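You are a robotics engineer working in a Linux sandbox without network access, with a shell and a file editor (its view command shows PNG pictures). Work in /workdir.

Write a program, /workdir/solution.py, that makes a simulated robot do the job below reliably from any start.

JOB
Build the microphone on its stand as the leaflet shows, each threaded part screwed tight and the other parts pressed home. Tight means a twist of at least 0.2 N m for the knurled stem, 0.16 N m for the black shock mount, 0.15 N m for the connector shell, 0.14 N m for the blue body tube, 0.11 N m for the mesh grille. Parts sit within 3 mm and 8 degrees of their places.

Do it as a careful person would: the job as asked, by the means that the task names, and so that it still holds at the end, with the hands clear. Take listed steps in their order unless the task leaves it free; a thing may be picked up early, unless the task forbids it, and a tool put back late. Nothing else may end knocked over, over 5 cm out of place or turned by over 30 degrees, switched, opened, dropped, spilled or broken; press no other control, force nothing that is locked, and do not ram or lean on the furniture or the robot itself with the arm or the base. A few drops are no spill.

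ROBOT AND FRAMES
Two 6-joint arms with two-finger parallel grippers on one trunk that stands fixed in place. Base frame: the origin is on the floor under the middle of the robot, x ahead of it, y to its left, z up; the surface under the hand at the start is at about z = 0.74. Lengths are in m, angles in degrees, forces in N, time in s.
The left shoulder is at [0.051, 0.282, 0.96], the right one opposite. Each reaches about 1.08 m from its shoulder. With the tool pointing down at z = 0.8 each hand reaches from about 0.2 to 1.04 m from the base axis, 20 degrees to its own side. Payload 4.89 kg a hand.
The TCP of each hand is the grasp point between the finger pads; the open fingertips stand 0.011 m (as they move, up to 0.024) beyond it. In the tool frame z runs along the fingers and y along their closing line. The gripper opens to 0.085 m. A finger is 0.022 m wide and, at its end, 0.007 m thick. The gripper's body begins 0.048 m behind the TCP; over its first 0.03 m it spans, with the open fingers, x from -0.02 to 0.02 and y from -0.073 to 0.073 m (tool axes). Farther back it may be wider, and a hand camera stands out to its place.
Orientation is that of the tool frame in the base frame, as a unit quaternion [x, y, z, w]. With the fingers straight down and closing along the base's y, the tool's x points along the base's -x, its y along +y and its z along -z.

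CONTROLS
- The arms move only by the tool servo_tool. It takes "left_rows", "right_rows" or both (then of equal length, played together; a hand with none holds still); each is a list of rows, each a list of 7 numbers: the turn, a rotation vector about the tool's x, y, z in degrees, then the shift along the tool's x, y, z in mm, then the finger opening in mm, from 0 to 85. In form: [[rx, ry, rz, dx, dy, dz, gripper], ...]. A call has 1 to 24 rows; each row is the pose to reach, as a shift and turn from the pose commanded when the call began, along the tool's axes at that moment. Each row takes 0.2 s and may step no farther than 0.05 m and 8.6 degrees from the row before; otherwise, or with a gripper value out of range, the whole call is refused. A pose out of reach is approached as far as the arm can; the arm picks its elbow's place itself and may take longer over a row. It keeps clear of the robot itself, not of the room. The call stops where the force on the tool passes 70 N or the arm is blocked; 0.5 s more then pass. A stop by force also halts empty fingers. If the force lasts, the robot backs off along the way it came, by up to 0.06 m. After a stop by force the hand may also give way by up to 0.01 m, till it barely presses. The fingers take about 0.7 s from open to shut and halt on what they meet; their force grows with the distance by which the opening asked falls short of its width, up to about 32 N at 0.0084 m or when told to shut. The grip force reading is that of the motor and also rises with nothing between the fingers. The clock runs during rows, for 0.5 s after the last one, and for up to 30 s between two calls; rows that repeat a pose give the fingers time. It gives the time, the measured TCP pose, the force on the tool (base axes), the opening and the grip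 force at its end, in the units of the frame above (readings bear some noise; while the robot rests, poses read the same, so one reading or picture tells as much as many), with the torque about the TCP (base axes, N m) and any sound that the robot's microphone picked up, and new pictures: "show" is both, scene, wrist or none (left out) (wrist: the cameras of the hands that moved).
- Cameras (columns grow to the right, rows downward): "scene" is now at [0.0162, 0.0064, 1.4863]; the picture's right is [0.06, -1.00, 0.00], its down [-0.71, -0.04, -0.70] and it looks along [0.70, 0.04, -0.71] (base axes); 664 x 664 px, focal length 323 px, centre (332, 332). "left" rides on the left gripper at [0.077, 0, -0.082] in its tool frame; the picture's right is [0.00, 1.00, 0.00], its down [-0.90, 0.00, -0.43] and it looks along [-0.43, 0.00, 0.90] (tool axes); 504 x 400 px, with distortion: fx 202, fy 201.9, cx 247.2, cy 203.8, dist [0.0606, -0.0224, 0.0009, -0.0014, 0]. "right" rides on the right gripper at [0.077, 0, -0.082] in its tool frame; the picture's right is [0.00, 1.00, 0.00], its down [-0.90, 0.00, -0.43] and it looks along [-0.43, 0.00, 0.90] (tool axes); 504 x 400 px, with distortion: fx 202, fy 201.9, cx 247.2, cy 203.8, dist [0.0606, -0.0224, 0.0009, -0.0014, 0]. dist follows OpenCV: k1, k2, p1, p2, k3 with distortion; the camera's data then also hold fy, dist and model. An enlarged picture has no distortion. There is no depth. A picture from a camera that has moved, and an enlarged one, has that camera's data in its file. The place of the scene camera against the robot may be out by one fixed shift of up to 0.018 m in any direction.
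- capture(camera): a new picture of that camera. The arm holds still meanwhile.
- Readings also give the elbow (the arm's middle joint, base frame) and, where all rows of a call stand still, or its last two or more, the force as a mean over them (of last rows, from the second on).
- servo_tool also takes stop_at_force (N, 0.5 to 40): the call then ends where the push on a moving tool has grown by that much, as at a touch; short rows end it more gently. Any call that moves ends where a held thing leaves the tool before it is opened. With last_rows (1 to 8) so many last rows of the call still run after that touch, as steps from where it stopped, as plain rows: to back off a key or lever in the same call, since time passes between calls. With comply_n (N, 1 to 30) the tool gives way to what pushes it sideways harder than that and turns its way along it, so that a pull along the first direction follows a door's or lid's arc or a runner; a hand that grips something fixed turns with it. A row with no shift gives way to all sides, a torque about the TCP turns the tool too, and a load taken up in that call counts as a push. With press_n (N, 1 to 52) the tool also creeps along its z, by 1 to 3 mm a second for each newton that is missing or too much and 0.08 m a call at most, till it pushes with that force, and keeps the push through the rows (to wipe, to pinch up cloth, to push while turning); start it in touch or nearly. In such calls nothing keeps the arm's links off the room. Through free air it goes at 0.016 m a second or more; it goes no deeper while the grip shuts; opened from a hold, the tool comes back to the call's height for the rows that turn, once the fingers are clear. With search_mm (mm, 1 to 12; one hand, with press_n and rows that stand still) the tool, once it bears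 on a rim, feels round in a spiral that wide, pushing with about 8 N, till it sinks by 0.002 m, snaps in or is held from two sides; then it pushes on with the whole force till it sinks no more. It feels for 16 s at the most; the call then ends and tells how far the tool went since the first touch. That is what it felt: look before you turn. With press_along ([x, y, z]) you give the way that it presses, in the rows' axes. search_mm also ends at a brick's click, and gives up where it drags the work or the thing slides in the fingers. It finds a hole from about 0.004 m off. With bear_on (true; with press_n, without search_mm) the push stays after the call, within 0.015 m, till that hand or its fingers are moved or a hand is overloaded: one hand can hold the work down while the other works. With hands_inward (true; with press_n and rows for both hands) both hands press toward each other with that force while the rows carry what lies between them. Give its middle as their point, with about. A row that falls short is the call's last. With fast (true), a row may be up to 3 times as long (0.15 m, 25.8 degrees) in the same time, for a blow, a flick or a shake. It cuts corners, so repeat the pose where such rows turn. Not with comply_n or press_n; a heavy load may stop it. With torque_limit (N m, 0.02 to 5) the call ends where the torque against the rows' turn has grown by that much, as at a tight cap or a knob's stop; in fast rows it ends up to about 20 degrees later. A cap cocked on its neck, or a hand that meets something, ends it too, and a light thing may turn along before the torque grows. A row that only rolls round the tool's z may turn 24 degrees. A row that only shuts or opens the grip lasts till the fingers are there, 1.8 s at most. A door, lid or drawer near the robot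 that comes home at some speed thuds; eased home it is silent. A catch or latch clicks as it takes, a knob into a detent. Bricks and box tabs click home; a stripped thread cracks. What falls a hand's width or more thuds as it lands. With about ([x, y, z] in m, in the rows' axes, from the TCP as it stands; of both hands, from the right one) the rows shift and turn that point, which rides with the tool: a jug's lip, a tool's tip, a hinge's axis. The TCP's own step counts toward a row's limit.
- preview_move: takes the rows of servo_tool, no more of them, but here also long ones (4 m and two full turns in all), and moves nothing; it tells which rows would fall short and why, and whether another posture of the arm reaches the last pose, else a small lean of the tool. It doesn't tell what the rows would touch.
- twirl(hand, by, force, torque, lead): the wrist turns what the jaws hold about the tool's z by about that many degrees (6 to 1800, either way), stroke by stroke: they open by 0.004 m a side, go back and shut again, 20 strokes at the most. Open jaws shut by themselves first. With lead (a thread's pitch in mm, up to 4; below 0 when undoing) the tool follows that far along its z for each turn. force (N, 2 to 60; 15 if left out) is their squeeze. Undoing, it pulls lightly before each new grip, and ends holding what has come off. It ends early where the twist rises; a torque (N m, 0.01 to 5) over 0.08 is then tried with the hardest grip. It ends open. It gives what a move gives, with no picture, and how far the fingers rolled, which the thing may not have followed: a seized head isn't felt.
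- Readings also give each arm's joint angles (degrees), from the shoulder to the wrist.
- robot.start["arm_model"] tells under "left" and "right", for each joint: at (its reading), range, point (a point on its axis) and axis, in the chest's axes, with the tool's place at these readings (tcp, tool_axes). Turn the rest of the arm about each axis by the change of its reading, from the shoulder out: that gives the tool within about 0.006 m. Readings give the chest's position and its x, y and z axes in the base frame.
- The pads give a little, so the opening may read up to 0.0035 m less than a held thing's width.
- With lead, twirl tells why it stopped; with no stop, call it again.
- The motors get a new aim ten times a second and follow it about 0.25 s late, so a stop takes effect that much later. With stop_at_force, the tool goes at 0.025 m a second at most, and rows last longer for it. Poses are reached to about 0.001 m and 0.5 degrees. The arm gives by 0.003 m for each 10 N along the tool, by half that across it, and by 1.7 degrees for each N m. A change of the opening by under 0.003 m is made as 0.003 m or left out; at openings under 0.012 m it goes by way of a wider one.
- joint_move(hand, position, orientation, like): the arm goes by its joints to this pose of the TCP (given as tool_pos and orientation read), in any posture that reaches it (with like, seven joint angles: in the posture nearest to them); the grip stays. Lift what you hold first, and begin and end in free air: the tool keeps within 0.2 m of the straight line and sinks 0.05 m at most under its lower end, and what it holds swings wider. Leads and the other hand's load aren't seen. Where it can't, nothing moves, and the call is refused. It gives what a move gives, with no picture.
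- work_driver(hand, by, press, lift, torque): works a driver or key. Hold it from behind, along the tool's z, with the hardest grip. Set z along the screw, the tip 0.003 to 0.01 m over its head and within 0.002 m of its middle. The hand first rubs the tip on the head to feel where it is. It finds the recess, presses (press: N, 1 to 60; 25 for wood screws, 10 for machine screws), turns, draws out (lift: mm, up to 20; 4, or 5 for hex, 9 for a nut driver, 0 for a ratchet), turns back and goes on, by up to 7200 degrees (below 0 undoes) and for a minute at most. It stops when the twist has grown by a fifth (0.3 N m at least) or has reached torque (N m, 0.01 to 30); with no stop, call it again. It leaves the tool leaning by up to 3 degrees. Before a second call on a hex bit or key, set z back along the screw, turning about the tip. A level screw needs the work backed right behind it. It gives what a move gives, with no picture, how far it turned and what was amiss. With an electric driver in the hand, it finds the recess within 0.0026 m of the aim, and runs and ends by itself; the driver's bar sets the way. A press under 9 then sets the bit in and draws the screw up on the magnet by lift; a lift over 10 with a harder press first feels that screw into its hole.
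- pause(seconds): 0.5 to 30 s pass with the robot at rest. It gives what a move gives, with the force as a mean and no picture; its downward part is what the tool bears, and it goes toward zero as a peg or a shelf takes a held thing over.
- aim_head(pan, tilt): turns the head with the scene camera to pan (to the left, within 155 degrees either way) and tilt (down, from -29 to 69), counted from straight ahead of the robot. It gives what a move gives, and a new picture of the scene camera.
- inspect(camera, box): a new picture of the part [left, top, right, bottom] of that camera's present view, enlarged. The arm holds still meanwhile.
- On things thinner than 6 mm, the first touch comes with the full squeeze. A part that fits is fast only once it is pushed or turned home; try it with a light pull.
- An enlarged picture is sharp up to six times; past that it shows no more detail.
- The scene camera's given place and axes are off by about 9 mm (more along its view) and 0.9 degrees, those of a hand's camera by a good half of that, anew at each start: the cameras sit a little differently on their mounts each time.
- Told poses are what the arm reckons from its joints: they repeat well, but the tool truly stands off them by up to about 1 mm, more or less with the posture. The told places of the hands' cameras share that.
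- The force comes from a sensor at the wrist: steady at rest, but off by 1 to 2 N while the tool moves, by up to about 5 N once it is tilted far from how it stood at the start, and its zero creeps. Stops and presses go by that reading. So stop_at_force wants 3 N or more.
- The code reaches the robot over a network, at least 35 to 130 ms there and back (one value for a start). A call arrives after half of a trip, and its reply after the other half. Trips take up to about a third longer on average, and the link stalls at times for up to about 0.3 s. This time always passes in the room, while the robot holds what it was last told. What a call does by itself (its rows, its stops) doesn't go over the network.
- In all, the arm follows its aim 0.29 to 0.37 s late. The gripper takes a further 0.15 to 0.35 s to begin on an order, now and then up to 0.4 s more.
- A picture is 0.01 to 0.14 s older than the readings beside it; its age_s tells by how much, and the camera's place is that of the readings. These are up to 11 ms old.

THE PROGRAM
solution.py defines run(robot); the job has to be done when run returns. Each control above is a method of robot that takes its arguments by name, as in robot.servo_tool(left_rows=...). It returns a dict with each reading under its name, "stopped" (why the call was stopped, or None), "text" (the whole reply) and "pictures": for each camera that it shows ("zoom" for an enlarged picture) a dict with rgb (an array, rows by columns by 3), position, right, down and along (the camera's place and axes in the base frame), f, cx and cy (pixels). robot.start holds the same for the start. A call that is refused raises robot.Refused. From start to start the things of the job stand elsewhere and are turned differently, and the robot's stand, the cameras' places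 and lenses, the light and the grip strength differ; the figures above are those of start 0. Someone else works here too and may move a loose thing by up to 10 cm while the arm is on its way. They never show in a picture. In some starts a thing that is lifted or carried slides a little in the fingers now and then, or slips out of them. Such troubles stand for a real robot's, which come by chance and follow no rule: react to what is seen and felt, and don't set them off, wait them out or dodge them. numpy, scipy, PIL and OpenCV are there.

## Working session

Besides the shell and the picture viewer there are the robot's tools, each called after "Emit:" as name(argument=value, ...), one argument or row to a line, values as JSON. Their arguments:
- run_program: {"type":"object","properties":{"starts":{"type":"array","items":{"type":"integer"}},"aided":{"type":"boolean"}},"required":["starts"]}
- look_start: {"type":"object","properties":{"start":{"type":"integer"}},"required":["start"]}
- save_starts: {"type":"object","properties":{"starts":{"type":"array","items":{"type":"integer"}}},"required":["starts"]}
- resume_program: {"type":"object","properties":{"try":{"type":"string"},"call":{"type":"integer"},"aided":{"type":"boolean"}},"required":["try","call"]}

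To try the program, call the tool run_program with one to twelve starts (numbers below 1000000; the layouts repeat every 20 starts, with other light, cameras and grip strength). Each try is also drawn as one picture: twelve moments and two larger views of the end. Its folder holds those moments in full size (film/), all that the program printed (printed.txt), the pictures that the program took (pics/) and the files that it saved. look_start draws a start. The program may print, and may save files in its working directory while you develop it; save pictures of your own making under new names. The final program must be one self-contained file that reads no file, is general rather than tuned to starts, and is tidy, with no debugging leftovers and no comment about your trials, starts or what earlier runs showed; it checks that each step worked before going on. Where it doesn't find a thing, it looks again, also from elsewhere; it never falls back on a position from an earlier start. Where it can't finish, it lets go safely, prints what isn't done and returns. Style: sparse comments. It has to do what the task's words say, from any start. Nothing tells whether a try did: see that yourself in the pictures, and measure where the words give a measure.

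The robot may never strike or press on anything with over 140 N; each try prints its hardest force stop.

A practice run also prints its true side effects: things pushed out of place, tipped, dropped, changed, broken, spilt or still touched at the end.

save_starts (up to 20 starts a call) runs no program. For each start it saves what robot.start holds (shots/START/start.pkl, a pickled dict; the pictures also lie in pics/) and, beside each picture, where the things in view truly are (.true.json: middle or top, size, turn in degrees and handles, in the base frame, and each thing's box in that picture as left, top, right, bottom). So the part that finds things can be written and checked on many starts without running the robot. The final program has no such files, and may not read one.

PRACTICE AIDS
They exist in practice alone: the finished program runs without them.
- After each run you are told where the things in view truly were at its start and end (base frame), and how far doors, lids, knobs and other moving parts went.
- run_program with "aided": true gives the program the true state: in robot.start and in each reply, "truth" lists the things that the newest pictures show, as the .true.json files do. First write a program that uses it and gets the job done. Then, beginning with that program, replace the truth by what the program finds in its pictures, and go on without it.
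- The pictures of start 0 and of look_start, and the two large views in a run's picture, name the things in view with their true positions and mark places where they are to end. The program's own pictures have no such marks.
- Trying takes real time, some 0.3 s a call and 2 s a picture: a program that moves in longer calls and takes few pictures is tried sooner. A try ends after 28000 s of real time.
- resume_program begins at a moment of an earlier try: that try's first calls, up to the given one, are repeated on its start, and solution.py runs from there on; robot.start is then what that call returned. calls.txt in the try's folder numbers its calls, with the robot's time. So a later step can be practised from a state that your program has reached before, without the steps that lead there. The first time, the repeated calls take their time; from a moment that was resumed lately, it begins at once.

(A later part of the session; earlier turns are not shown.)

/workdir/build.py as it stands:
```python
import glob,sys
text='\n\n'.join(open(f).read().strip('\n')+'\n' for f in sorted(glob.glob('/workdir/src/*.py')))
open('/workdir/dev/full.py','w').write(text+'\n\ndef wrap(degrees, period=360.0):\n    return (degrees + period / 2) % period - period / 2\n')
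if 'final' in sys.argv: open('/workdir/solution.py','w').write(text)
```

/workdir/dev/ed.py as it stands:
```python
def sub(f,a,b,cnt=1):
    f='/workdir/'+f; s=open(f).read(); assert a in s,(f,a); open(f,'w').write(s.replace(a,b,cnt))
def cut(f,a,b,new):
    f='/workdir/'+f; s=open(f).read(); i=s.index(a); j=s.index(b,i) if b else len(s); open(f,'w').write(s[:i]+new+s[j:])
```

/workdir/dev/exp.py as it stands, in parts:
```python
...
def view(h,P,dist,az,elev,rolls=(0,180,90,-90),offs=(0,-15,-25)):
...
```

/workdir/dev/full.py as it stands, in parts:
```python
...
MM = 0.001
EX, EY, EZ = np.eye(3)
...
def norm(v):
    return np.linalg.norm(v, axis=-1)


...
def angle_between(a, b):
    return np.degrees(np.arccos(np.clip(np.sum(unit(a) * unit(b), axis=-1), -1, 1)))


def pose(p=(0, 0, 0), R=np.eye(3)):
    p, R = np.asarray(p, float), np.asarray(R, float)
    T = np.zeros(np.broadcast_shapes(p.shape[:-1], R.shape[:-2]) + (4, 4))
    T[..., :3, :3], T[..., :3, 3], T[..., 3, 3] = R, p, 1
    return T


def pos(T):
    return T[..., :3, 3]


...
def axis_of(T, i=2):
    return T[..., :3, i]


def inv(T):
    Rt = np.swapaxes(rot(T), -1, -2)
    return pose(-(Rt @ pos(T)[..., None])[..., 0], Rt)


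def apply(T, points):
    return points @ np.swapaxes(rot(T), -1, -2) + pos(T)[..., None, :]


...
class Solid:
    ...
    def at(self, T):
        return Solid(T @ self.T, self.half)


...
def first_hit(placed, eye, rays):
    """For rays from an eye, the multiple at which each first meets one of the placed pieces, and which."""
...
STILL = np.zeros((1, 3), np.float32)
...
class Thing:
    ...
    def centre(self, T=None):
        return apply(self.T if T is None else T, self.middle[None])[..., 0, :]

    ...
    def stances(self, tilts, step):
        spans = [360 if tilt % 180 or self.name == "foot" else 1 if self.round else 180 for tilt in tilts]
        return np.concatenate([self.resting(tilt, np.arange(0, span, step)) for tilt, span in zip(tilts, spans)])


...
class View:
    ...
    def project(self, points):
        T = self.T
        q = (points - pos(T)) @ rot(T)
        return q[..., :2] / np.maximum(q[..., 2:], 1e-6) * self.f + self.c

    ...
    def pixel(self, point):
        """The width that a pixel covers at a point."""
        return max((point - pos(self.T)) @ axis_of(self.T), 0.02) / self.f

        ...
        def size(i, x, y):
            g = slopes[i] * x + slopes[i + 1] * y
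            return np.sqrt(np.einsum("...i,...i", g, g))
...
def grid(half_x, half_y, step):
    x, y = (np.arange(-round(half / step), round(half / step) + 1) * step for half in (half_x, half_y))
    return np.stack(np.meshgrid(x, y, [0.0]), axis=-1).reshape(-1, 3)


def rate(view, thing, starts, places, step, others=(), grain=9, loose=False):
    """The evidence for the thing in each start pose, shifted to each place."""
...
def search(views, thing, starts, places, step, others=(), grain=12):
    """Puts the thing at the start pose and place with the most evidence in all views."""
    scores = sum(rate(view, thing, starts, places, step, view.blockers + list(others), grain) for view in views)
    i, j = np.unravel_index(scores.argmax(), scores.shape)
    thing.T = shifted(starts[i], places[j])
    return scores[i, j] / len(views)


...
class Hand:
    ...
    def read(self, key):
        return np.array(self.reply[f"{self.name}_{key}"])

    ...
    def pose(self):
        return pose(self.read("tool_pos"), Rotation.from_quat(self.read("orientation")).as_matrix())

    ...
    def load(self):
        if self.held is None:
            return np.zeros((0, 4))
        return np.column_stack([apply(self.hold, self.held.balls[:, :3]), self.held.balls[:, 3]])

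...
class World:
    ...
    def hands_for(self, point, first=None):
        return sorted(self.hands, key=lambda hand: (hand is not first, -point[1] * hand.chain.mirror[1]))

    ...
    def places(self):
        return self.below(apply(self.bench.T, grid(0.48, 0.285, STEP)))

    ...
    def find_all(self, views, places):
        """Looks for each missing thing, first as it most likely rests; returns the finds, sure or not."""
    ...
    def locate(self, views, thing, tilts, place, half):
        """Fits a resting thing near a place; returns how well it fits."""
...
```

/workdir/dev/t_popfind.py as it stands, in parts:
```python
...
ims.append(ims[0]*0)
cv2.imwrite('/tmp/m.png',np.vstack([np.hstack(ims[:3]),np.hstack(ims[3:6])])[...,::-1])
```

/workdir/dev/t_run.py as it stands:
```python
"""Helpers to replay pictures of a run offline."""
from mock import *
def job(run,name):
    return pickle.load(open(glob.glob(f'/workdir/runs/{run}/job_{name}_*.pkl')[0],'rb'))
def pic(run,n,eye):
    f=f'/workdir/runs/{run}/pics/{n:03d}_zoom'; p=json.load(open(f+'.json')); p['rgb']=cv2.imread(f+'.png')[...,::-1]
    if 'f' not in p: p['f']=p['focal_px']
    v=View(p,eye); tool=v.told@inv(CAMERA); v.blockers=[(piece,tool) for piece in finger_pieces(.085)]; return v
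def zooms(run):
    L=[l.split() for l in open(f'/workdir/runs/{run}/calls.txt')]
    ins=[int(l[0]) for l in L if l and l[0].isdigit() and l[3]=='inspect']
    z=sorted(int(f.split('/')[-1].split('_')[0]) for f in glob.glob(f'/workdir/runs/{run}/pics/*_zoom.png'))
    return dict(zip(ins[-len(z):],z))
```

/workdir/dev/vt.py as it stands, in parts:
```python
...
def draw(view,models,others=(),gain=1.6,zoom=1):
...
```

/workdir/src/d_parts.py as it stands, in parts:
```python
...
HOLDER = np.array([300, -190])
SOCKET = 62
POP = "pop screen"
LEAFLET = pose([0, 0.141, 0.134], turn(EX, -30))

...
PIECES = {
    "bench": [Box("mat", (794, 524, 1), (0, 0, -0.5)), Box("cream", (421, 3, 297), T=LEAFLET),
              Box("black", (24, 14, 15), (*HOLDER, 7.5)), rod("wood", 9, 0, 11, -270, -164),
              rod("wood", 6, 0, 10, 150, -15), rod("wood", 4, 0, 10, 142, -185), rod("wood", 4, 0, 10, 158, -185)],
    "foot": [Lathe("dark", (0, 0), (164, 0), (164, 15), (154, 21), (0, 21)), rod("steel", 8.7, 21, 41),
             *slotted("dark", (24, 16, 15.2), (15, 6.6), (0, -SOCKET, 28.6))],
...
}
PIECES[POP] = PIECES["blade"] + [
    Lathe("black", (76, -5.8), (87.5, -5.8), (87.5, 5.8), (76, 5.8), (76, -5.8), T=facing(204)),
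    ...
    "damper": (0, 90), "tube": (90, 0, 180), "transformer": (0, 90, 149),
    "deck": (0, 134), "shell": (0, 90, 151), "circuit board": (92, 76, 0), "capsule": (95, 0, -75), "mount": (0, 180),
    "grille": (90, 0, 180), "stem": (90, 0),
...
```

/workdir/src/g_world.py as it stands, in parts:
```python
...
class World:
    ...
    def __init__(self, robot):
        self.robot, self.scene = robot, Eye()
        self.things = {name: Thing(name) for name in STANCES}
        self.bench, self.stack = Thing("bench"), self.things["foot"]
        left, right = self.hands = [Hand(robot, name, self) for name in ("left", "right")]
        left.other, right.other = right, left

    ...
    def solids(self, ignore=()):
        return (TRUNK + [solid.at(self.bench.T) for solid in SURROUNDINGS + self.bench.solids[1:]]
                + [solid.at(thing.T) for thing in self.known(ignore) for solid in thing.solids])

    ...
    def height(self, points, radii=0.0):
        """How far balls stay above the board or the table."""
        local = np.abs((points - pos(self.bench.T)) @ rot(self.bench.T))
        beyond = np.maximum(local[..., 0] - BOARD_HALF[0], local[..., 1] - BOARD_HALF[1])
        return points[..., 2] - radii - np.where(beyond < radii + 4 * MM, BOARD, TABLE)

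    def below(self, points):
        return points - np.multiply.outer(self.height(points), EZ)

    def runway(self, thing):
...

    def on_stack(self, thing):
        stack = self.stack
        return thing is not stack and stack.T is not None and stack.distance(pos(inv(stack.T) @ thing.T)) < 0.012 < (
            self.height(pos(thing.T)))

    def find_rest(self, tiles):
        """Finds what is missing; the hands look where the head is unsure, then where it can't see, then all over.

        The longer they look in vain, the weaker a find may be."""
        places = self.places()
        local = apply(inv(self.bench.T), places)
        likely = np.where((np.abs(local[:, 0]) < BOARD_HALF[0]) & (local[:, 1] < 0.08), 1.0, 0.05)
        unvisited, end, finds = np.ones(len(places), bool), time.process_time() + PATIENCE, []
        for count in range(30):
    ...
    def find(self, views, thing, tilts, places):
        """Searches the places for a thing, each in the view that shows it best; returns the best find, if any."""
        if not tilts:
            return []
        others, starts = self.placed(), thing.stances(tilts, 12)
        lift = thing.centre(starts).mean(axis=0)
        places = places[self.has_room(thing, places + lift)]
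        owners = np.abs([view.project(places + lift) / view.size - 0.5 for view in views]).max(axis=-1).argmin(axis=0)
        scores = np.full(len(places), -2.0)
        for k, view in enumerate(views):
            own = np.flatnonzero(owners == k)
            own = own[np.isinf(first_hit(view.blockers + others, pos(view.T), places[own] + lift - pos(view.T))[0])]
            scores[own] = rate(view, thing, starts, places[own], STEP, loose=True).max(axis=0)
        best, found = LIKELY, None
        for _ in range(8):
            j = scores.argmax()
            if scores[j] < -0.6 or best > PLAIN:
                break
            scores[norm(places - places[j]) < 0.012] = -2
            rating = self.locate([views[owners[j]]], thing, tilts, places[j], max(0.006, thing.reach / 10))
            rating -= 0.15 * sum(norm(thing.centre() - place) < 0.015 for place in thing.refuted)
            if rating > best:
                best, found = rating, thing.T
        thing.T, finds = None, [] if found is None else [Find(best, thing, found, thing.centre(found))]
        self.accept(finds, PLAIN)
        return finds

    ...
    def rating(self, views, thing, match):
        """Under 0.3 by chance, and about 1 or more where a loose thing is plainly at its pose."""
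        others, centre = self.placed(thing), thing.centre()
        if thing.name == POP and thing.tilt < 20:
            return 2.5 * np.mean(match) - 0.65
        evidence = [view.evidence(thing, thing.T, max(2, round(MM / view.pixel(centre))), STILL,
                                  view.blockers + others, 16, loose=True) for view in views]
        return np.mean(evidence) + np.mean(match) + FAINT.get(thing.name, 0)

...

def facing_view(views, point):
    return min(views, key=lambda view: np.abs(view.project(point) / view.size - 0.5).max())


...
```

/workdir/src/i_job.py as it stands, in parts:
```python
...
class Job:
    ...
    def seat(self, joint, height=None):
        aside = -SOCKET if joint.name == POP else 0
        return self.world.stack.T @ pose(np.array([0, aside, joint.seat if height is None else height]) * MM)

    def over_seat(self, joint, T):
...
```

```bash
cd /workdir/dev; cat t_popfind2.py; cat t_all.py; cat mock.py; cat ed.py; ls ../runs/069_start503 | head -30; ls ../runs/069_start503/pics | sed -n 60,75p
```

```text
from t_run import *
np.set_printoptions(precision=3,suppress=True)
for run,n0,true in (('067_start433',118,(.484,-.092,.782)),('067_start427',115,(.492,-.155,.759)),('067_start421',126,(.44,-.126,.79))):
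  j=job(run,'popscreen'); W=j.world; pop=W.things[POP]; pop.T=None; true=np.array(true)
  tiles=[pic(run,n,W.scene) for n in range(n0,n0+6)]; first=[pic(run,n,W.scene) for n in sorted(zooms(run).values())[:6]]
  for t in tiles+first: t.blockers=[]
  for col in ('steel','dark','black'):
    pop.pieces[-1][0].colour=col
    v=facing_view(tiles,true); tilts=(90,) if '427' in run else (-79,)
    r=W.locate([v],pop,tilts,W.below(true),.012); pop.T=None
    P=W.below(true)+grid(.02,.02,STEP); c=rate(v,pop,pop.stances(tilts,12),P,STEP,loose=True).max()
    F=W.find(tiles,pop,tilts,W.places()); pop.T=None
    W.find_in_holder(first); u=pop.T is not None and (pos(pop.T)-pos(W.holder()))/MM; pop.T=None
    print(run,col,'%.2f %.2f'%(r,c),[(round(f.rating,2),f.centre) for f in F],u)
from t_crop import *
from mock import Mock
import full
log=[]
_loc=World.locate
def loc(w,views,th,tilts,place,half):
    r=_loc(w,views,th,tilts,place,half); log.append((th.name,r,th.centre(),tilts[0]==STANCES[th.name][0])); return r
World.locate=loc
_rate=full.rate
def rt(view,thing,starts,places,step,*a,**k):
    s=_rate(view,thing,starts,places,step,*a,**k)
    if k.get('loose') and len(places) and T.get(thing.name) and abs(angle_between(axis_of(starts[0]),EZ)-STANCES[thing.name][0])<1:
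        ok=norm((places-T[thing.name]['centre'])[:,:2])<.008
        if ok.any(): co[thing.name]=max(co.get(thing.name,-9),s[:,ok].max())
    return s
full.rate=rt
for s in map(int,sys.argv[1:]):
    V,T,b,f,pop=cached(s); W=World(Mock(s%20)); W.bench.T=b.T; t0=time.time(); log.clear(); co={}
    W.find_in_holder(V[1:]); pr=W.rating([facing_view(V[1:],pop.centre())],pop,[0]) if 0 else 0
    W.stack.T=W.find(V[1:],W.stack,(0,),W.places())[1]
    W.find_all(V[1:],W.places(),SURE); out=[]
    for n,th in W.things.items():
        if not T.get(n): out.append(n[:4]+'?'); continue
        mine=[(r,norm((c-T[n]['centre'])[:2])<.012,k) for m,r,c,k in log if m==n]
        good=[(r,i) for i,(r,ok,k) in enumerate(mine) if ok and k]; bad=max([r for r,ok,k in mine if not ok],default=-1)
        state='' if th.T is not None and norm((th.centre()-T[n]['centre'])[:2])<.03 else 'WRONG' if th.T is not None else 'miss' if th.hint is None else 'hint' if norm((th.hint-T[n]['centre'])[:2])<.02 else 'badhint'
        if n=='pop screen': out.append('pop'+state); continue
        out.append('%s %s%s c%.1f%s'%(n[:4],'%.2f#%d'%max(good) if good else '-','/%.2f'%bad if bad>-1 else '',co.get(n,-9),' '+state.upper() if state else ''))
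    print(s,' | '.join(out),'%.0fs'%(time.time()-t0),flush=True)
from vt import *
KEYS={'foot':'foot','damper':'damper','stem':'stem','mount':'mount','shell':'shell','transformer':'transformer','circuit board':'circuit','tube':'tube','deck':'deck','capsule':'gold','grille':'grille','pop screen':'pop','bench':'work board'}
def named(things): return {k:t for k,v in KEYS.items() for t in things if v in t['name']}
class Mock:
    def __init__(s,n): s.start=pickle.load(open(f'/workdir/shots/{n}/start.pkl','rb'))
def mock(n):
    W=World(Mock(n)); T={}
    for f in glob.glob(f'/workdir/shots/{n}/pics/*.true.json'): T.update(named(json.load(open(f))['things']))
    for s in SETS:
        if s%20==n: T={**{k:v for k,v in pickle.load(open(f'/workdir/data/{s}.pkl','rb'))[1].items() if v},**T}
    for k,o in OLD.items():
        if k not in T and o in T: T[k]=T[o]
    W.bench.T=pose([*T['bench']['centre'][:2],BOARD],turn(EZ,T['bench']['yaw']))
    for k,th in W.things.items():
        if k=='pop screen': th.T=W.bench.T@pose([*HOLDER*MM,.002]); continue
        if k not in T: print('  no truth',k); continue
        t=T[k]; tilt=STANCES[k][0]
        yaw=t['yaw']+(90 if k in('stem','tube','grille') else 0)
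        th.T=shifted(th.resting(tilt,[yaw])[0],[*t['centre'][:2],BOARD])
        if t['tilt']==76: th.T=shifted(th.resting(76,[yaw])[0],[*t['centre'][:2],TABLE])
    for h in W.hands: h.aim=h.home
    return W,T
if __name__=='__main__':
  for n in map(int,sys.argv[1:]):
    W,T=mock(n); line=[]; t0=time.time()
    for k in 'damper,stem,mount,shell,transformer,circuit board,tube,deck,capsule,grille'.split(','):
        th=W.things[k]
        if th.T is None: continue
        res='NONE'
        for i,h in enumerate(W.hands_for(th.centre())):
            opts=feasible(h,th,grasps(th))
            if th.tilt<5 and any(angle_between(axis_of(g.T),-EZ)<1 for g in opts): res='top'; break
            p=plan_move(h,th,0,opts)
            if p: res='up%d/%d'%(angle_between(axis_of(th.T@p[0].T),-EZ),p[0].cost*10); break
            p=plan_move(h,th,STANCES[k][0],opts)
            if p: res='MOVE%d'%(p[0].cost*10); break
        if res!='top': line.append(k[:4]+' '+res+"'"*i)
        del W.things[k]; W.stack.add(k,pose([0,0,{'damper':20,'stem':30,'mount':58,'shell':73,'transformer':108,'circuit board':124,'tube':101,'deck':182,'capsule':202,'grille':181}[k]*MM]))
    print(n,' | '.join(line),'%.0fs'%(time.time()-t0),flush=True)
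def topview(W,spots=(),title=''):
    im=np.full((330,480,3),255,np.uint8); B=inv(W.bench.T); px=lambda P:((apply(B,P)[:,:2]*[1,-1]+[.48,.33])*500).astype(np.int32)
    cv2.polylines(im,[px(apply(W.bench.T,np.array([[x*.4,y*.265,0] for x,y in((1,1),(1,-1),(-1,-1),(-1,1))])))],1,(0,0,0))
    for p,T in W.bench.placed()[1:]: cv2.polylines(im,[cv2.convexHull(px(apply(T,p.hull())))],1,(120,120,120))
    for th in W.known():
        cv2.fillPoly(im,[cv2.convexHull(px(apply(th.T,th.hull)))],(170,200,255) if th.tilt>10 else (200,200,200))
        a=px(apply(th.T,np.array([[0,0,0],[0,0,th.hull[:,2].max()]]))); cv2.arrowedLine(im,tuple(a[0]),tuple(a[1]),(255,0,0)); cv2.putText(im,th.name[:4],tuple(a[0]),0,.35,(0,0,0))
    for u in px(np.array(spots)) if len(spots) else (): cv2.circle(im,tuple(u),3,(0,160,0),-1)
    for h in W.hands:
        u=px((h.chain.base*h.chain.mirror)[None])[0]; cv2.circle(im,(int(u[0]),325),4,(0,0,255),-1)
    cv2.putText(im,title,(3,12),0,.45,(0,0,0)); return im
def sub(f,a,b,cnt=1):
    f='/workdir/'+f; s=open(f).read(); assert a in s,(f,a); open(f,'w').write(s.replace(a,b,cnt))
def cut(f,a,b,new):
    f='/workdir/'+f; s=open(f).read(); i=s.index(a); j=s.index(b,i) if b else len(s); open(f,'w').write(s[:i]+new+s[j:])
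calls.txt
film
film.png
holds.pkl
job_circuitboard_739.pkl
job_damper_625.pkl
job_deck_343.pkl
job_grille_824.pkl
job_mount_449.pkl
job_popscreen_58.pkl
job_shell_499.pkl
job_stem_673.pkl
job_transformer_274.pkl
job_tube_550.pkl
log.txt
o0034_cal.jpg
o0058_cal.jpg
o0065_uppopscreen.jpg
o0089_stack.jpg
o0096_stack.jpg
o0103_sightpopscreen.jpg
o0118_hover.jpg
o0120_blade.jpg
o0122_blade.jpg
o0236_stack.jpg
o0259_stack.jpg
o0282_stack.jpg
o0289_stack.jpg
o0296_sighttransformer.jpg
o0351_stack.jpg
111_zoom.png
115_zoom.json
115_zoom.png
119_zoom.json
119_zoom.png
123_zoom.json
123_zoom.png
127_zoom.json
127_zoom.png
139_zoom.json
139_zoom.png
144_zoom.json
144_zoom.png
146_zoom.json
146_zoom.png
149_zoom.json
```

View /workdir/runs/069_start503/film.png

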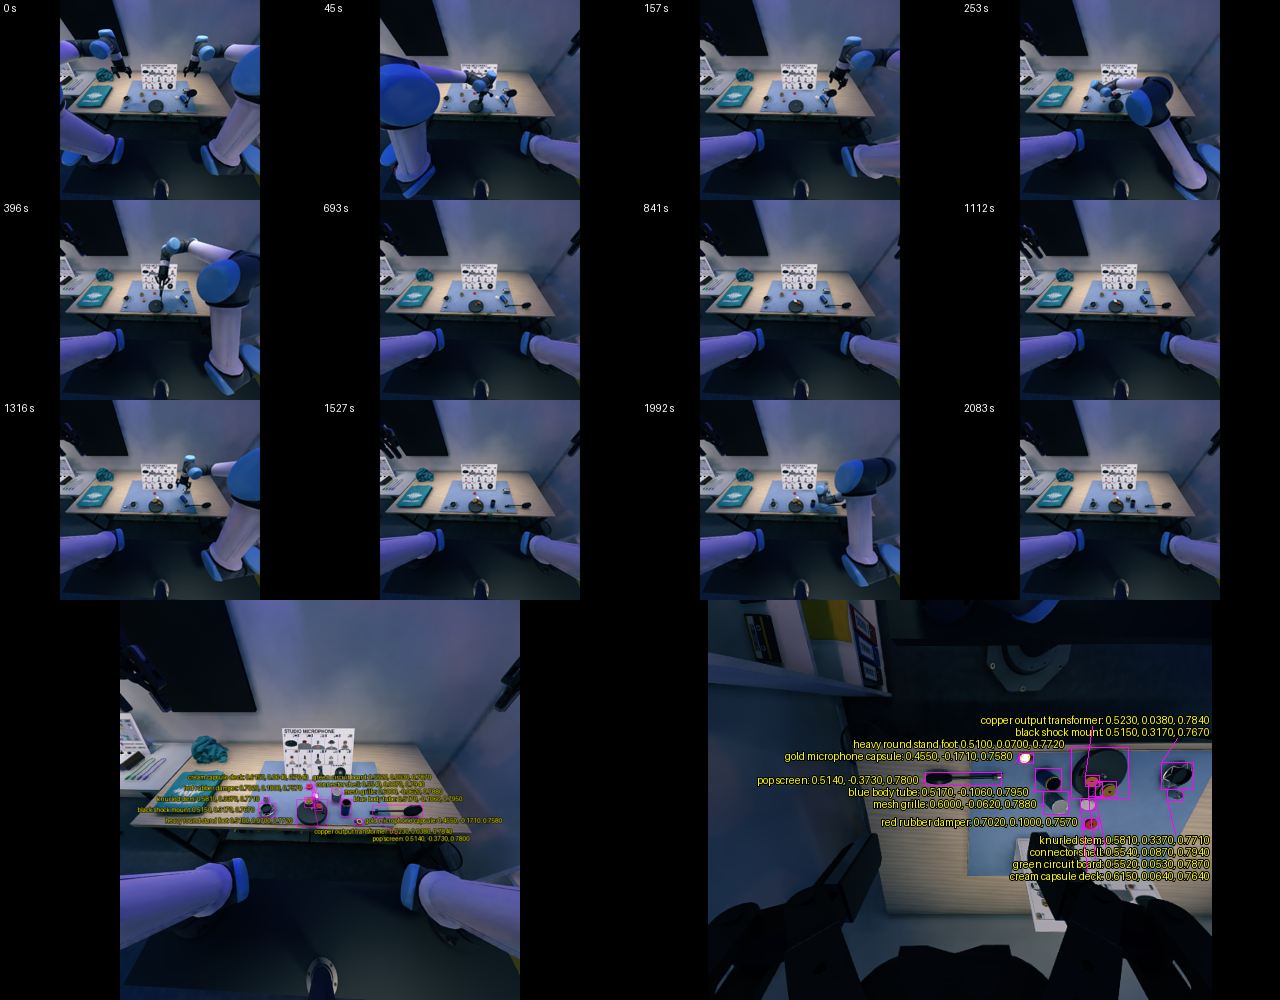

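```bash
cd /workdir/dev; cat t_run.py; python - <<'EOF'
from ed import *
sub('src/d_parts.py','SOCKET = 62\n','SOCKET = 62\nPLATE_RADIUS, PLATE_TOP = 0.078, 0.021\n')
sub('src/g_world.py','''        left, right = self.hands =''','''        # Fingers may come nearer to the foot's plate than to other things, to take a part that has fallen on it.
        self.stack.solids[1] = self.stack.solids[1].at(pose(-EZ * 2 * MM))
        left, right = self.hands =''')
sub('src/g_world.py','''    def below(self, points):
        return points - np.multiply.outer(self.height(points), EZ)
''','''    def on_plate(self, points):
        return self.stack.T is not None and norm((points - pos(self.stack.T))[..., :2]) < PLATE_RADIUS

    def below(self, points):
        """Where points come down on the table, the board or the foot's plate."""
        return points - np.multiply.outer(self.height(points) - PLATE_TOP * self.on_plate(points), EZ)
''')
cut('src/g_world.py','    def on_stack(self, thing):','    def find_rest','''    def on_stack(self, thing):
        """Whether a part sits at its place on the stand, home or not."""
        if thing is self.stack or self.stack.T is None:
            return False
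        return norm((pos(inv(self.stack.T) @ thing.T) - seat_of(thing.name))[:2]) < 0.012 and thing.tilt < 20

''')
sub('src/g_world.py','''        evidence = [view.evidence(thing, thing.T, max(2, round(MM / view.pixel(centre))), STILL,
''','''        others = [(piece, T) for piece, T in others if piece is not PIECES["foot"][0] or not self.on_plate(centre)]
        evidence = [view.evidence(thing, thing.T, max(2, round(MM / view.pixel(centre))), STILL,
''')
sub('src/g_world.py','''def facing_view(views, point):''','''def seat_of(name, height=0):
    """The point over the foot, at a height in mm, where a part goes."""
    return np.array([0, -SOCKET * (name == POP), height]) * MM


def facing_view(views, point):''')
sub('src/i_job.py','''        aside = -SOCKET if joint.name == POP else 0
        return self.world.stack.T @ pose(np.array([0, aside, joint.seat if height is None else height]) * MM)
''','''        return self.world.stack.T @ pose(seat_of(joint.name, joint.seat if height is None else height))
''')
EOF
cd ..; python build.py; grep -n "zoom" runs/069_start503/calls.txt | sed -n 1,3p; sed -n 305,345p runs/069_start503/calls.txt | cut -c1-100
```

```text
"""Helpers to replay pictures of a run offline."""
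from mock import *
def job(run,name):
    return pickle.load(open(glob.glob(f'/workdir/runs/{run}/job_{name}_*.pkl')[0],'rb'))
def pic(run,n,eye):
    f=f'/workdir/runs/{run}/pics/{n:03d}_zoom'; p=json.load(open(f+'.json')); p['rgb']=cv2.imread(f+'.png')[...,::-1]
    if 'f' not in p: p['f']=p['focal_px']
    v=View(p,eye); tool=v.told@inv(CAMERA); v.blockers=[(piece,tool) for piece in finger_pieces(.085)]; return v
def zooms(run):
    L=[l.split() for l in open(f'/workdir/runs/{run}/calls.txt')]
    ins=[int(l[0]) for l in L if l and l[0].isdigit() and l[3]=='inspect']
    z=sorted(int(f.split('/')[-1].split('_')[0]) for f in glob.glob(f'/workdir/runs/{run}/pics/*_zoom.png'))
    return dict(zip(ins[-len(z):],z))
305 613.1 s servo_tool
306 617.0 s servo_tool
307 618.3 s servo_tool
308 621.8 s servo_tool
309 621.8 s capture
310 621.9 s inspect
311 622.0 s inspect
312 622.1 s inspect
313 622.2 s inspect
314 622.3 s inspect
315 622.4 s inspect
316 635.7 s servo_tool
317 636.8 s pause
318 636.8 s inspect
319 650.2 s servo_tool
320 653.9 s servo_tool
321 654.9 s pause
322 655.0 s inspect
323 672.1 s servo_tool
324 673.1 s pause
325 673.2 s inspect
326 693.1 s servo_tool
327 696.5 s servo_tool
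328 697.6 s pause
329 697.7 s inspect
330 714.5 s servo_tool
331 717.9 s servo_tool
332 718.9 s pause
333 719.0 s inspect
334 733.7 s servo_tool
335 734.7 s pause
336 734.8 s inspect
337 753.2 s servo_tool
338 756.7 s servo_tool
339 757.8 s pause
340 757.8 s inspect
341 773.7 s servo_tool
342 774.8 s pause
343 774.9 s inspect
344 791.3 s servo_tool
345 795.0 s servo_tool
```

```bash
cd /workdir/dev; cat > t_plate.py <<'EOF'
from t_run import *
import re
np.set_printoptions(precision=0,suppress=True)
def cases(run):
    L=open(f'/workdir/runs/{run}/log.txt').read(); C=[l.split() for l in open(f'/workdir/runs/{run}/calls.txt')]; C={int(l[0]):l[3] for l in C if l and l[0].isdigit()}
    for m in re.finditer(r' *(\d+) +\d+ DROP ([a-z ]+) at \[(.*)\]',L):
        t=re.search(r'LOST %s .*\[(.*)\]\), (\d+)'%m[2],L)
        if t:
            n=min(k for k in C if k>int(m[1]) and C[k]=='capture'); hand=[k for k in C if k>n+6 and C[k]=='inspect'][:3]
            yield m[2],n,hand,np.array(t[1].split(','),float),int(t[2])
for run in sys.argv[1:]:
  Z=zooms(run)
  for name,n,hand,true,tilt in cases(run):
    j=job(run,name.replace(' ','')); W=j.world; th=W.things[name]; th.T=None; t0=time.time()
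    for o in W.things.values():
        if o.T is None and o is not th: o.T=pose([0,3,0])
    tiles=[pic(run,Z[k],W.scene) for k in range(n+1,n+7)]
    for t in tiles: t.blockers=[]
    P=apply(W.bench.T,true[None]*MM)[0]; out=[]
    H=[pic(run,Z[k],W.hands_for(P)[0].eye) for k in hand[:1]]
    for V in [tiles]+[[h] for h in H]:
        F=W.find_all(V,W.places()); out.append([('%.2f'%f.rating,(f.centre-P)/MM,'%.0f'%angle_between(axis_of(f.T),EZ)) for f in F]); th.T=None
    print(run,name,tilt,'r%.0f z%.0f'%(norm((P-pos(W.stack.T))[:2])/MM,true[2]),*out,'%.0fs'%(time.time()-t0),flush=True)
EOF
export OMP_NUM_THREADS=1; (timeout 500 python t_plate.py 069_start503 069_start505 069_start519 > /tmp/p1.txt 2>&1 &) ; timeout 500 python t_plate.py 069_start508 069_start512 > /tmp/p2.txt 2>&1; sleep 45; cat /tmp/p1.txt /tmp/p2.txt | cut -c1-300
```

```text
069_start503 transformer 153 r31 z32 [] [] 11s
069_start503 deck 135 r40 z32 [('0.79', array([ 214., -103.,  -20.]), '134')] [] 8s
069_start503 shell 0 r46 z42 [('0.44', array([5., 3., 0.]), '0')] [('0.32', array([-137.,   56.,  -30.]), '90')] 14s
069_start503 circuit board 90 r45 z35 [('0.43', array([-24., 244., -30.]), '92')] [] 24s
069_start505 tube 0 r229 z43 [('0.79', array([ 16.,  -7., -19.]), '90')] [] 7s
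069_start505 circuit board 92 r281 z5 [] [('1.54', array([ 1.,  1., -0.]), '92')] 17s
069_start505 capsule 0 r75 z41 [('1.50', array([ 0., -0.,  1.]), '0')] [('0.93', array([-11., -10., -26.]), '75')] 16s
069_start519 damper 90 r19 z40 [] [] 5s
069_start519 transformer 153 r31 z32 [] [] 13s
069_start508 pop screen 86 r108 z17 [('0.30', array([-127.,  458.,    4.]), '82')] [] 72s
069_start508 shell 0 r63 z42 [] [('1.21', array([1., 0., 0.]), '0')] 10s
069_start512 pop screen 85 r159 z18 [('0.61', array([-86., 164.,  71.]), '45')] [('0.42', array([ 14.,   2., -12.]), '90'), ('0.38', array([-2.,  3.,  3.]), '82')] 74s
069_start512 mount 11 r48 z38 [] [('0.38', array([ 7., 12., -2.]), '180')] 2s
069_start512 capsule 95 r47 z26 [] [] 18s
```

```bash
cd /workdir/dev; cat > t_plate2.py <<'EOF'
import sys; runs=sys.argv[1:]; sys.argv=sys.argv[:1]
from t_plate import *
rows=[]
def crop(v,th,P,r=.07):
    im=draw(v,[th]) if th.T is not None else v.rgb.astype(np.uint8); u=v.project(P); h=r/v.pixel(P); s=im.shape[1]/v.size[0]
    M=np.array([[100/h/s,0,100-u[0]*100/h],[0,100/h/s,100-u[1]*100/h]]); return cv2.warpAffine(im,M,(200,200))
for run in runs:
  Z=zooms(run)
  for name,n,hand,true,tilt in cases(run):
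    j=job(run,name.replace(' ','')); W=j.world; th=W.things[name]; th.T=None
    for o in W.things.values():
        if o.T is None and o is not th: o.T=pose([0,3,0])
    tiles=[pic(run,Z[k],W.scene) for k in range(n+1,n+7)]
    for t in tiles: t.blockers=[]
    P=apply(W.bench.T,true[None]*MM)[0]; out=[]; ims=[]
    if not W.on_plate(P) and name!=POP: continue
    H=[pic(run,Z[k],W.hands_for(P)[0].eye) for k in hand[:1]]
    tl=[min(STANCES[name],key=lambda s:abs(abs(s)-tilt))]
    for v in [facing_view(tiles,P)]+H:
        th.T=None; c=rate(v,th,th.stances(tl,12),W.below(P)+grid(.008,.008,STEP),STEP,loose=True).max(); ims.append(crop(v,th,P,.07+.1*(name==POP)))
        r=W.locate([v],th,tl,W.below(P),.008); out.append('c%.2f r%.2f %s'%(c,r,(th.centre()-P)/MM)); ims.append(crop(v,th,P,.07+.1*(name==POP)))
    print(run,name,tilt,*out,flush=True); rows.append(np.hstack(ims))
rows+= [rows[0]*0]*(len(rows)%2)
cv2.imwrite('/tmp/m.png',np.hstack([np.vstack(rows[:len(rows)//2]),np.vstack(rows[len(rows)//2:])])[...,::-1])
EOF
OMP_NUM_THREADS=1 python t_plate2.py 069_start503 069_start505 069_start519 069_start508 069_start512
```

```text
069_start503 transformer 153 c0.71 r1.02 [-0.  2.  1.] c0.80 r1.11 [0. 1. 1.]
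069_start503 deck 135 c0.55 r1.18 [-1.  3.  1.] c0.58 r1.11 [0. 1. 1.]
069_start503 shell 0 c0.25 r1.21 [-1.  3.  0.] c0.19 r0.99 [1. 1. 0.]
069_start503 circuit board 90 c-0.67 r-0.68 [10. -7. -9.] c-2.00 r-0.65 [-8. -8. -9.]
069_start505 capsule 0 c0.55 r1.50 [ 0. -0.  1.] c0.58 r1.33 [ 1. -0.  1.]
069_start519 damper 90 c0.67 r0.86 [-1.  0.  2.] c0.78 r0.89 [0. 0. 2.]
069_start519 transformer 153 c0.24 r0.60 [-1. -1.  1.] c0.52 r1.08 [-0. -2.  1.]
069_start508 pop screen 86 c-0.43 r-0.13 [  9.  -2. -11.] c-2.00 r-0.65 [ -8.  -8. -11.]
069_start508 shell 0 c0.54 r1.46 [1. 0. 0.] c0.52 r1.21 [1. 0. 0.]
069_start512 pop screen 85 c0.07 r0.92 [-2.  2.  3.] c-0.26 r0.35 [-3.  1.  3.]
069_start512 mount 11 c0.18 r0.90 [ 0.  2. -2.] c0.25 r0.75 [ 7.  3. -2.]
069_start512 capsule 95 c0.24 r1.02 [-1.  1.  1.] c0.40 r1.30 [-0.  0.  1.]
```

View /tmp/m.png

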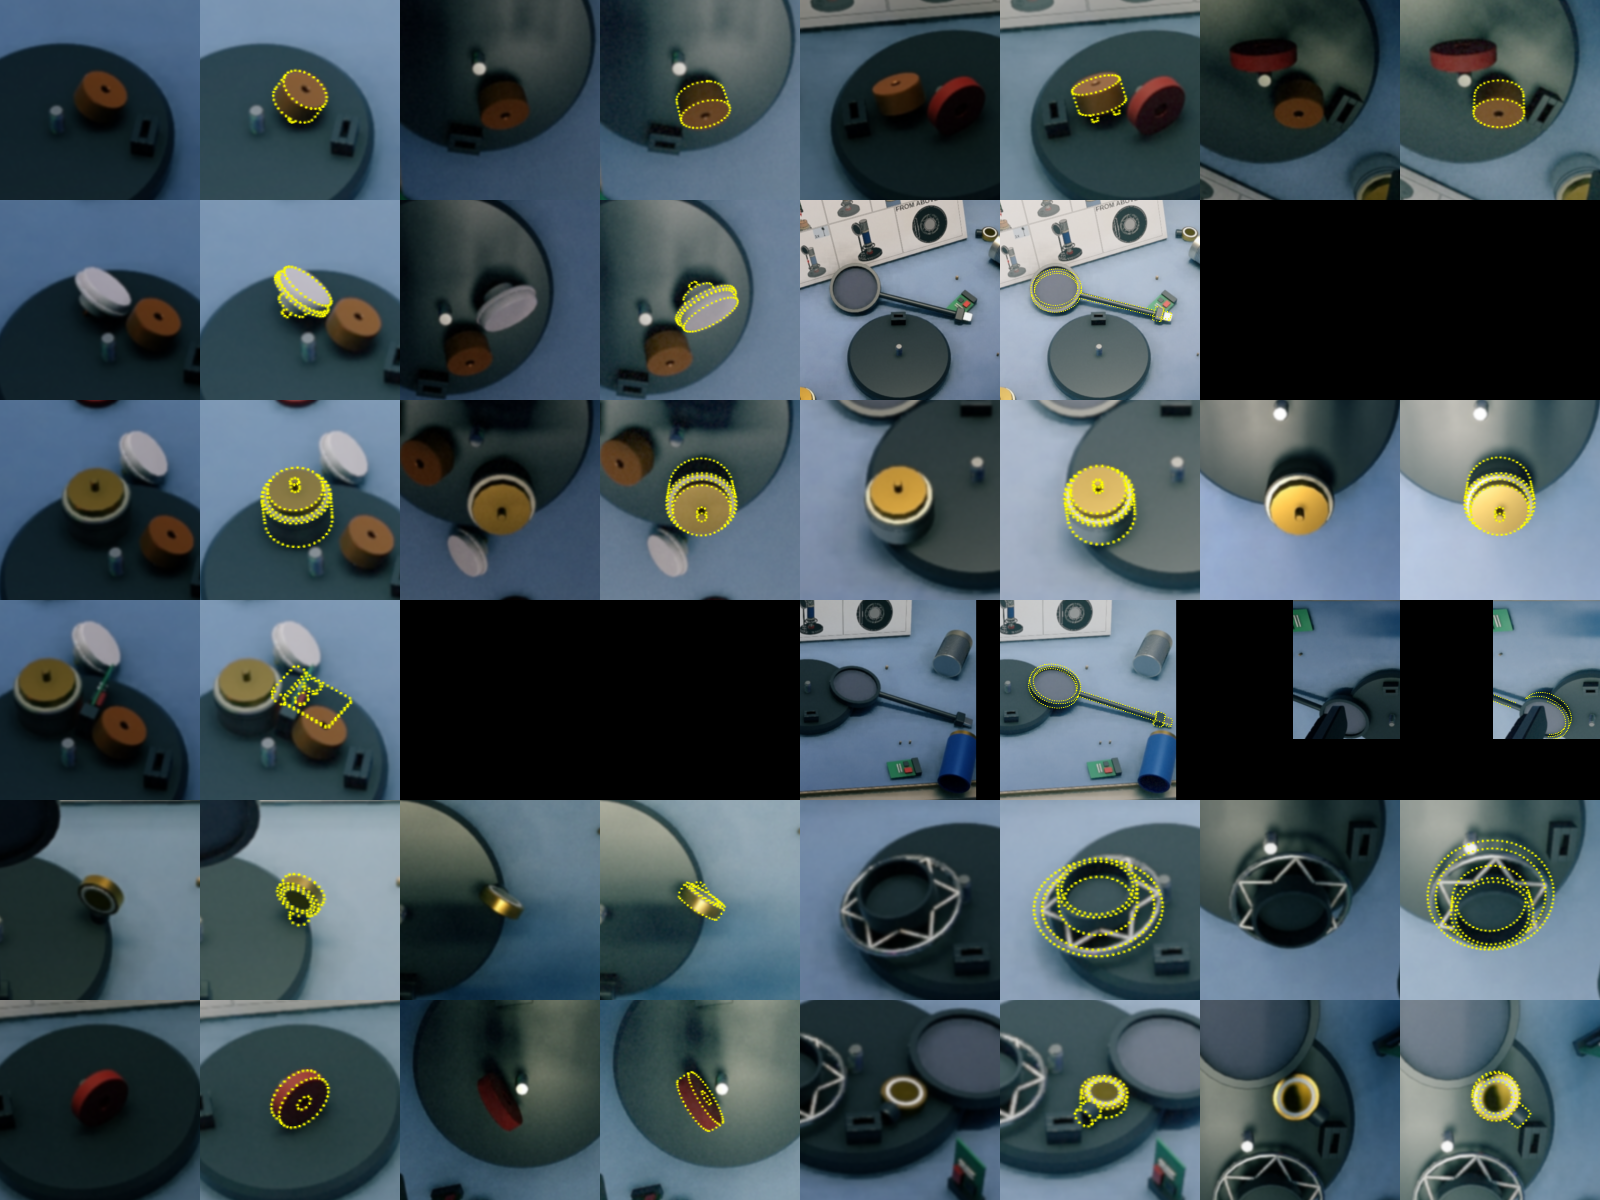

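```bash
cd /workdir/dev; python - <<'EOF'
from ed import *
sub('src/g_world.py','''            own = own[np.isinf(first_hit(view.blockers + others, pos(view.T), places[own] + lift - pos(view.T))[0])]
''','''            hits = first_hit(others + view.blockers, pos(view.T), places[own] + lift - pos(view.T))[1]
            own = own[(hits < 0) | (np.isin(hits, plate) & self.on_plate(places[own]))]
''')
sub('src/g_world.py','''        scores = np.full(len(places), -2.0)
''','''        scores, plate = np.full(len(places), -2.0), [i for i, (piece, _) in enumerate(others) if piece is PLATE]
''')
sub('src/g_world.py','piece is not PIECES["foot"][0] or','piece is not PLATE or')
sub('src/d_parts.py','''PIECES[POP] = ''','''PLATE = PIECES["foot"][0]
PIECES[POP] = ''')
sub('src/d_parts.py','"circuit board": (92, 76, 0)','"circuit board": (92, 76, 0, -90)')
EOF
cd ..; python build.py; cd dev
python - <<'EOF'
s=open('t_run.py').read()
s=s.replace("    return pickle.load(open(glob.glob(f'/workdir/runs/{run}/job_{name}_*.pkl')[0],'rb'))","""    j=pickle.load(open(glob.glob(f'/workdir/runs/{run}/job_{name}_*.pkl')[0],'rb')); P=j.world.stack.pieces; P[0]=(PLATE,P[0][1]); return j""")
open('t_run.py','w').write(s)
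EOF
export OMP_NUM_THREADS=1; (timeout 500 python t_plate.py 069_start503 069_start505 069_start519 > /tmp/p1.txt 2>&1 &) ; timeout 500 python t_plate.py 069_start508 069_start512 > /tmp/p2.txt 2>&1; sleep 5; cat /tmp/p1.txt /tmp/p2.txt | cut -c1-300
```

```text
069_start503 transformer 153 r31 z32 [('0.69', array([6., 2., 1.]), '0'), ('1.46', array([-0.,  2.,  1.]), '149')] [('0.82', array([ 2., -5.,  1.]), '0')] 11s
069_start503 deck 135 r40 z32 [('1.10', array([-1.,  3.,  1.]), '134')] [('0.30', array([ 9., -9.,  2.]), '0'), ('1.34', array([0., 1., 1.]), '134')] 8s
069_start503 shell 0 r46 z42 [('1.21', array([-1.,  3.,  0.]), '0')] [('1.17', array([1., 1., 0.]), '0')] 2s
069_start503 circuit board 90 r45 z35 [('0.43', array([-24., 244., -30.]), '92')] [] 31s
069_start505 tube 0 r229 z43 [('0.79', array([ 16.,  -7., -19.]), '90')] [] 7s
069_start505 circuit board 92 r281 z5 [('0.42', array([ 15., 204.,  31.]), '90')] [('1.54', array([ 1.,  1., -0.]), '92')] 23s
069_start505 capsule 0 r75 z41 [('0.49', array([  4.,  -1., -14.]), '95'), ('1.43', array([ 0., -0.,  1.]), '0')] [('1.25', array([ 1., -0.,  1.]), '0')] 17s
069_start519 damper 90 r19 z40 [('0.39', array([ 13.,   2., -14.]), '0'), ('1.32', array([-1.,  0.,  2.]), '90')] [('1.34', array([0., 0., 2.]), '90')] 5s
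069_start519 transformer 153 r31 z32 [('0.87', array([-1., -1.,  1.]), '149')] [('0.53', array([3., 2., 1.]), '0'), ('1.25', array([3., 2., 1.]), '149')] 16s
069_start508 pop screen 86 r108 z17 [('0.30', array([-127.,  458.,    4.]), '82')] [] 69s
069_start508 shell 0 r63 z42 [('1.46', array([1., 0., 0.]), '0')] [('1.27', array([1., 0., 0.]), '0')] 2s
069_start512 pop screen 85 r159 z18 [('0.79', array([-10.,   6.,   9.]), '90')] [('0.47', array([-9.,  4.,  9.]), '90'), ('0.35', array([-3.,  1.,  3.]), '82')] 37s
069_start512 mount 11 r48 z38 [('0.48', array([ 1.,  1., -2.]), '0'), ('0.46', array([-5., -4., -2.]), '180')] [('0.47', array([ 7.,  3., -2.]), '0')] 3s
069_start512 capsule 95 r47 z26 [('1.13', array([-1.,  1.,  1.]), '95')] [('1.21', array([-1., -2.,  1.]), '95')] 6s
```

```bash
cd /workdir/runs; cat 06[1-9]_start*/log.txt | grep -E " sight (left|right)" | python3 -c "
import sys,re,collections
D=collections.defaultdict(list)
for l in sys.stdin:
    m=re.search(r'sight \w+ ([a-z ]+) m\[.*?\] \[(.*?)\] *(.*)',l)
    if not m: continue
    r=[float(x) for x in m[2].split()]; t=re.search(r'tilt (\d+)/(\d+)',l)
    D[m[1]].append((r[-1],t and abs(int(t[1])-int(t[2]))>15,l))
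for k,v in D.items():
    r=sorted(x[0] for x in v); print(k,len(r),r[:8],'wrong:',[x[0] for x in v if x[1]])
"
```

```text
circuit board 54 [0.45, 0.48, 0.52, 0.54, 0.74, 0.83, 0.85, 0.85] wrong: []
stem 47 [0.33, 0.35, 0.4, 0.44, 0.45, 0.47, 0.49, 0.5] wrong: []
tube 53 [0.4, 0.46, 0.5, 0.5, 0.51, 0.52, 0.54, 0.58] wrong: []
damper 26 [1.48, 1.48, 1.51, 1.52, 1.55, 1.55, 1.57, 1.58] wrong: []
mount 25 [0.65, 0.69, 0.72, 0.73, 0.75, 0.75, 0.75, 0.75] wrong: []
shell 29 [0.53, 1.1, 1.15, 1.16, 1.17, 1.2, 1.25, 1.26] wrong: []
transformer 22 [0.78, 0.78, 0.94, 1.03, 1.06, 1.1, 1.1, 1.15] wrong: []
deck 23 [0.52, 0.59, 0.8, 0.84, 0.85, 0.92, 0.94, 0.95] wrong: []
capsule 43 [1.01, 1.06, 1.09, 1.1, 1.11, 1.13, 1.14, 1.17] wrong: []
grille 44 [0.28, 0.5, 0.54, 0.56, 0.61, 0.62, 0.66, 0.66] wrong: []
pop screen 19 [0.75, 0.79, 0.82, 0.83, 0.83, 0.86, 0.93, 0.97] wrong: []
```

```bash
cd /workdir/runs; python - <<'EOF'
import cv2,numpy as np
fs=['069_start501/o0122_blade.jpg','069_start503/o0120_blade.jpg','069_start503/o0122_blade.jpg','069_start519/o0120_blade.jpg','069_start519/o0162_blade.jpg','069_start519/o0287_blade.jpg']
ims=[cv2.resize(cv2.imread(f),(504,400)) for f in fs]
cv2.imwrite('/tmp/m.png',np.vstack([np.hstack(ims[:3]),np.hstack(ims[3:])]))
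EOF
grep -E "blade|hop|rim|snap" 069_start505/log.txt | head -12 | cut -c1-150
```

```text
 124   286    blade m[0.8]
 126   288   blade [ 2.15  1.23 -2.13] err [ 0.09 -4.61 -0.26] tilt 0/1 yaw -0.5
 135   302   hop [-0.31  0.27 -1.2 ] S [ 0.9  0.9 -0.6]
 135   302   rim [-0.47  0.01 -1.22] err [ 76.12  -4.53 -25.73] tilt 0/1 yaw -0.5
 137   306   hop [0.17 0.64 0.2 ] S [ 0.8  0.7 -1. ]
 139   309   hop [ 0.27 -0.16  0.3 ] S [ 0.6  0.8 -0.9]
 141   313   hop [-0.53 -0.06  0.3 ] S [ 0.8  0.8 -1. ]
 143   317   hop [-1.15 -0.73  0.11] S [ 0.4  0.6 -0.8]
 145   322   hop [ 0.27 -0.26  0.2 ] S [ 0.6  0.4 -1.4]
 147   326   hop [ 0.07 -0.66  0.1 ] S [ 0.1  0.8 -1. ]
 149   330   hop [0.87 0.14 0.2 ] S [ 0.3  1.1 -1.2]
 151   334   hop [-0.23 -0.66  0.1 ] S [ 0.2  0.7 -1. ]
```

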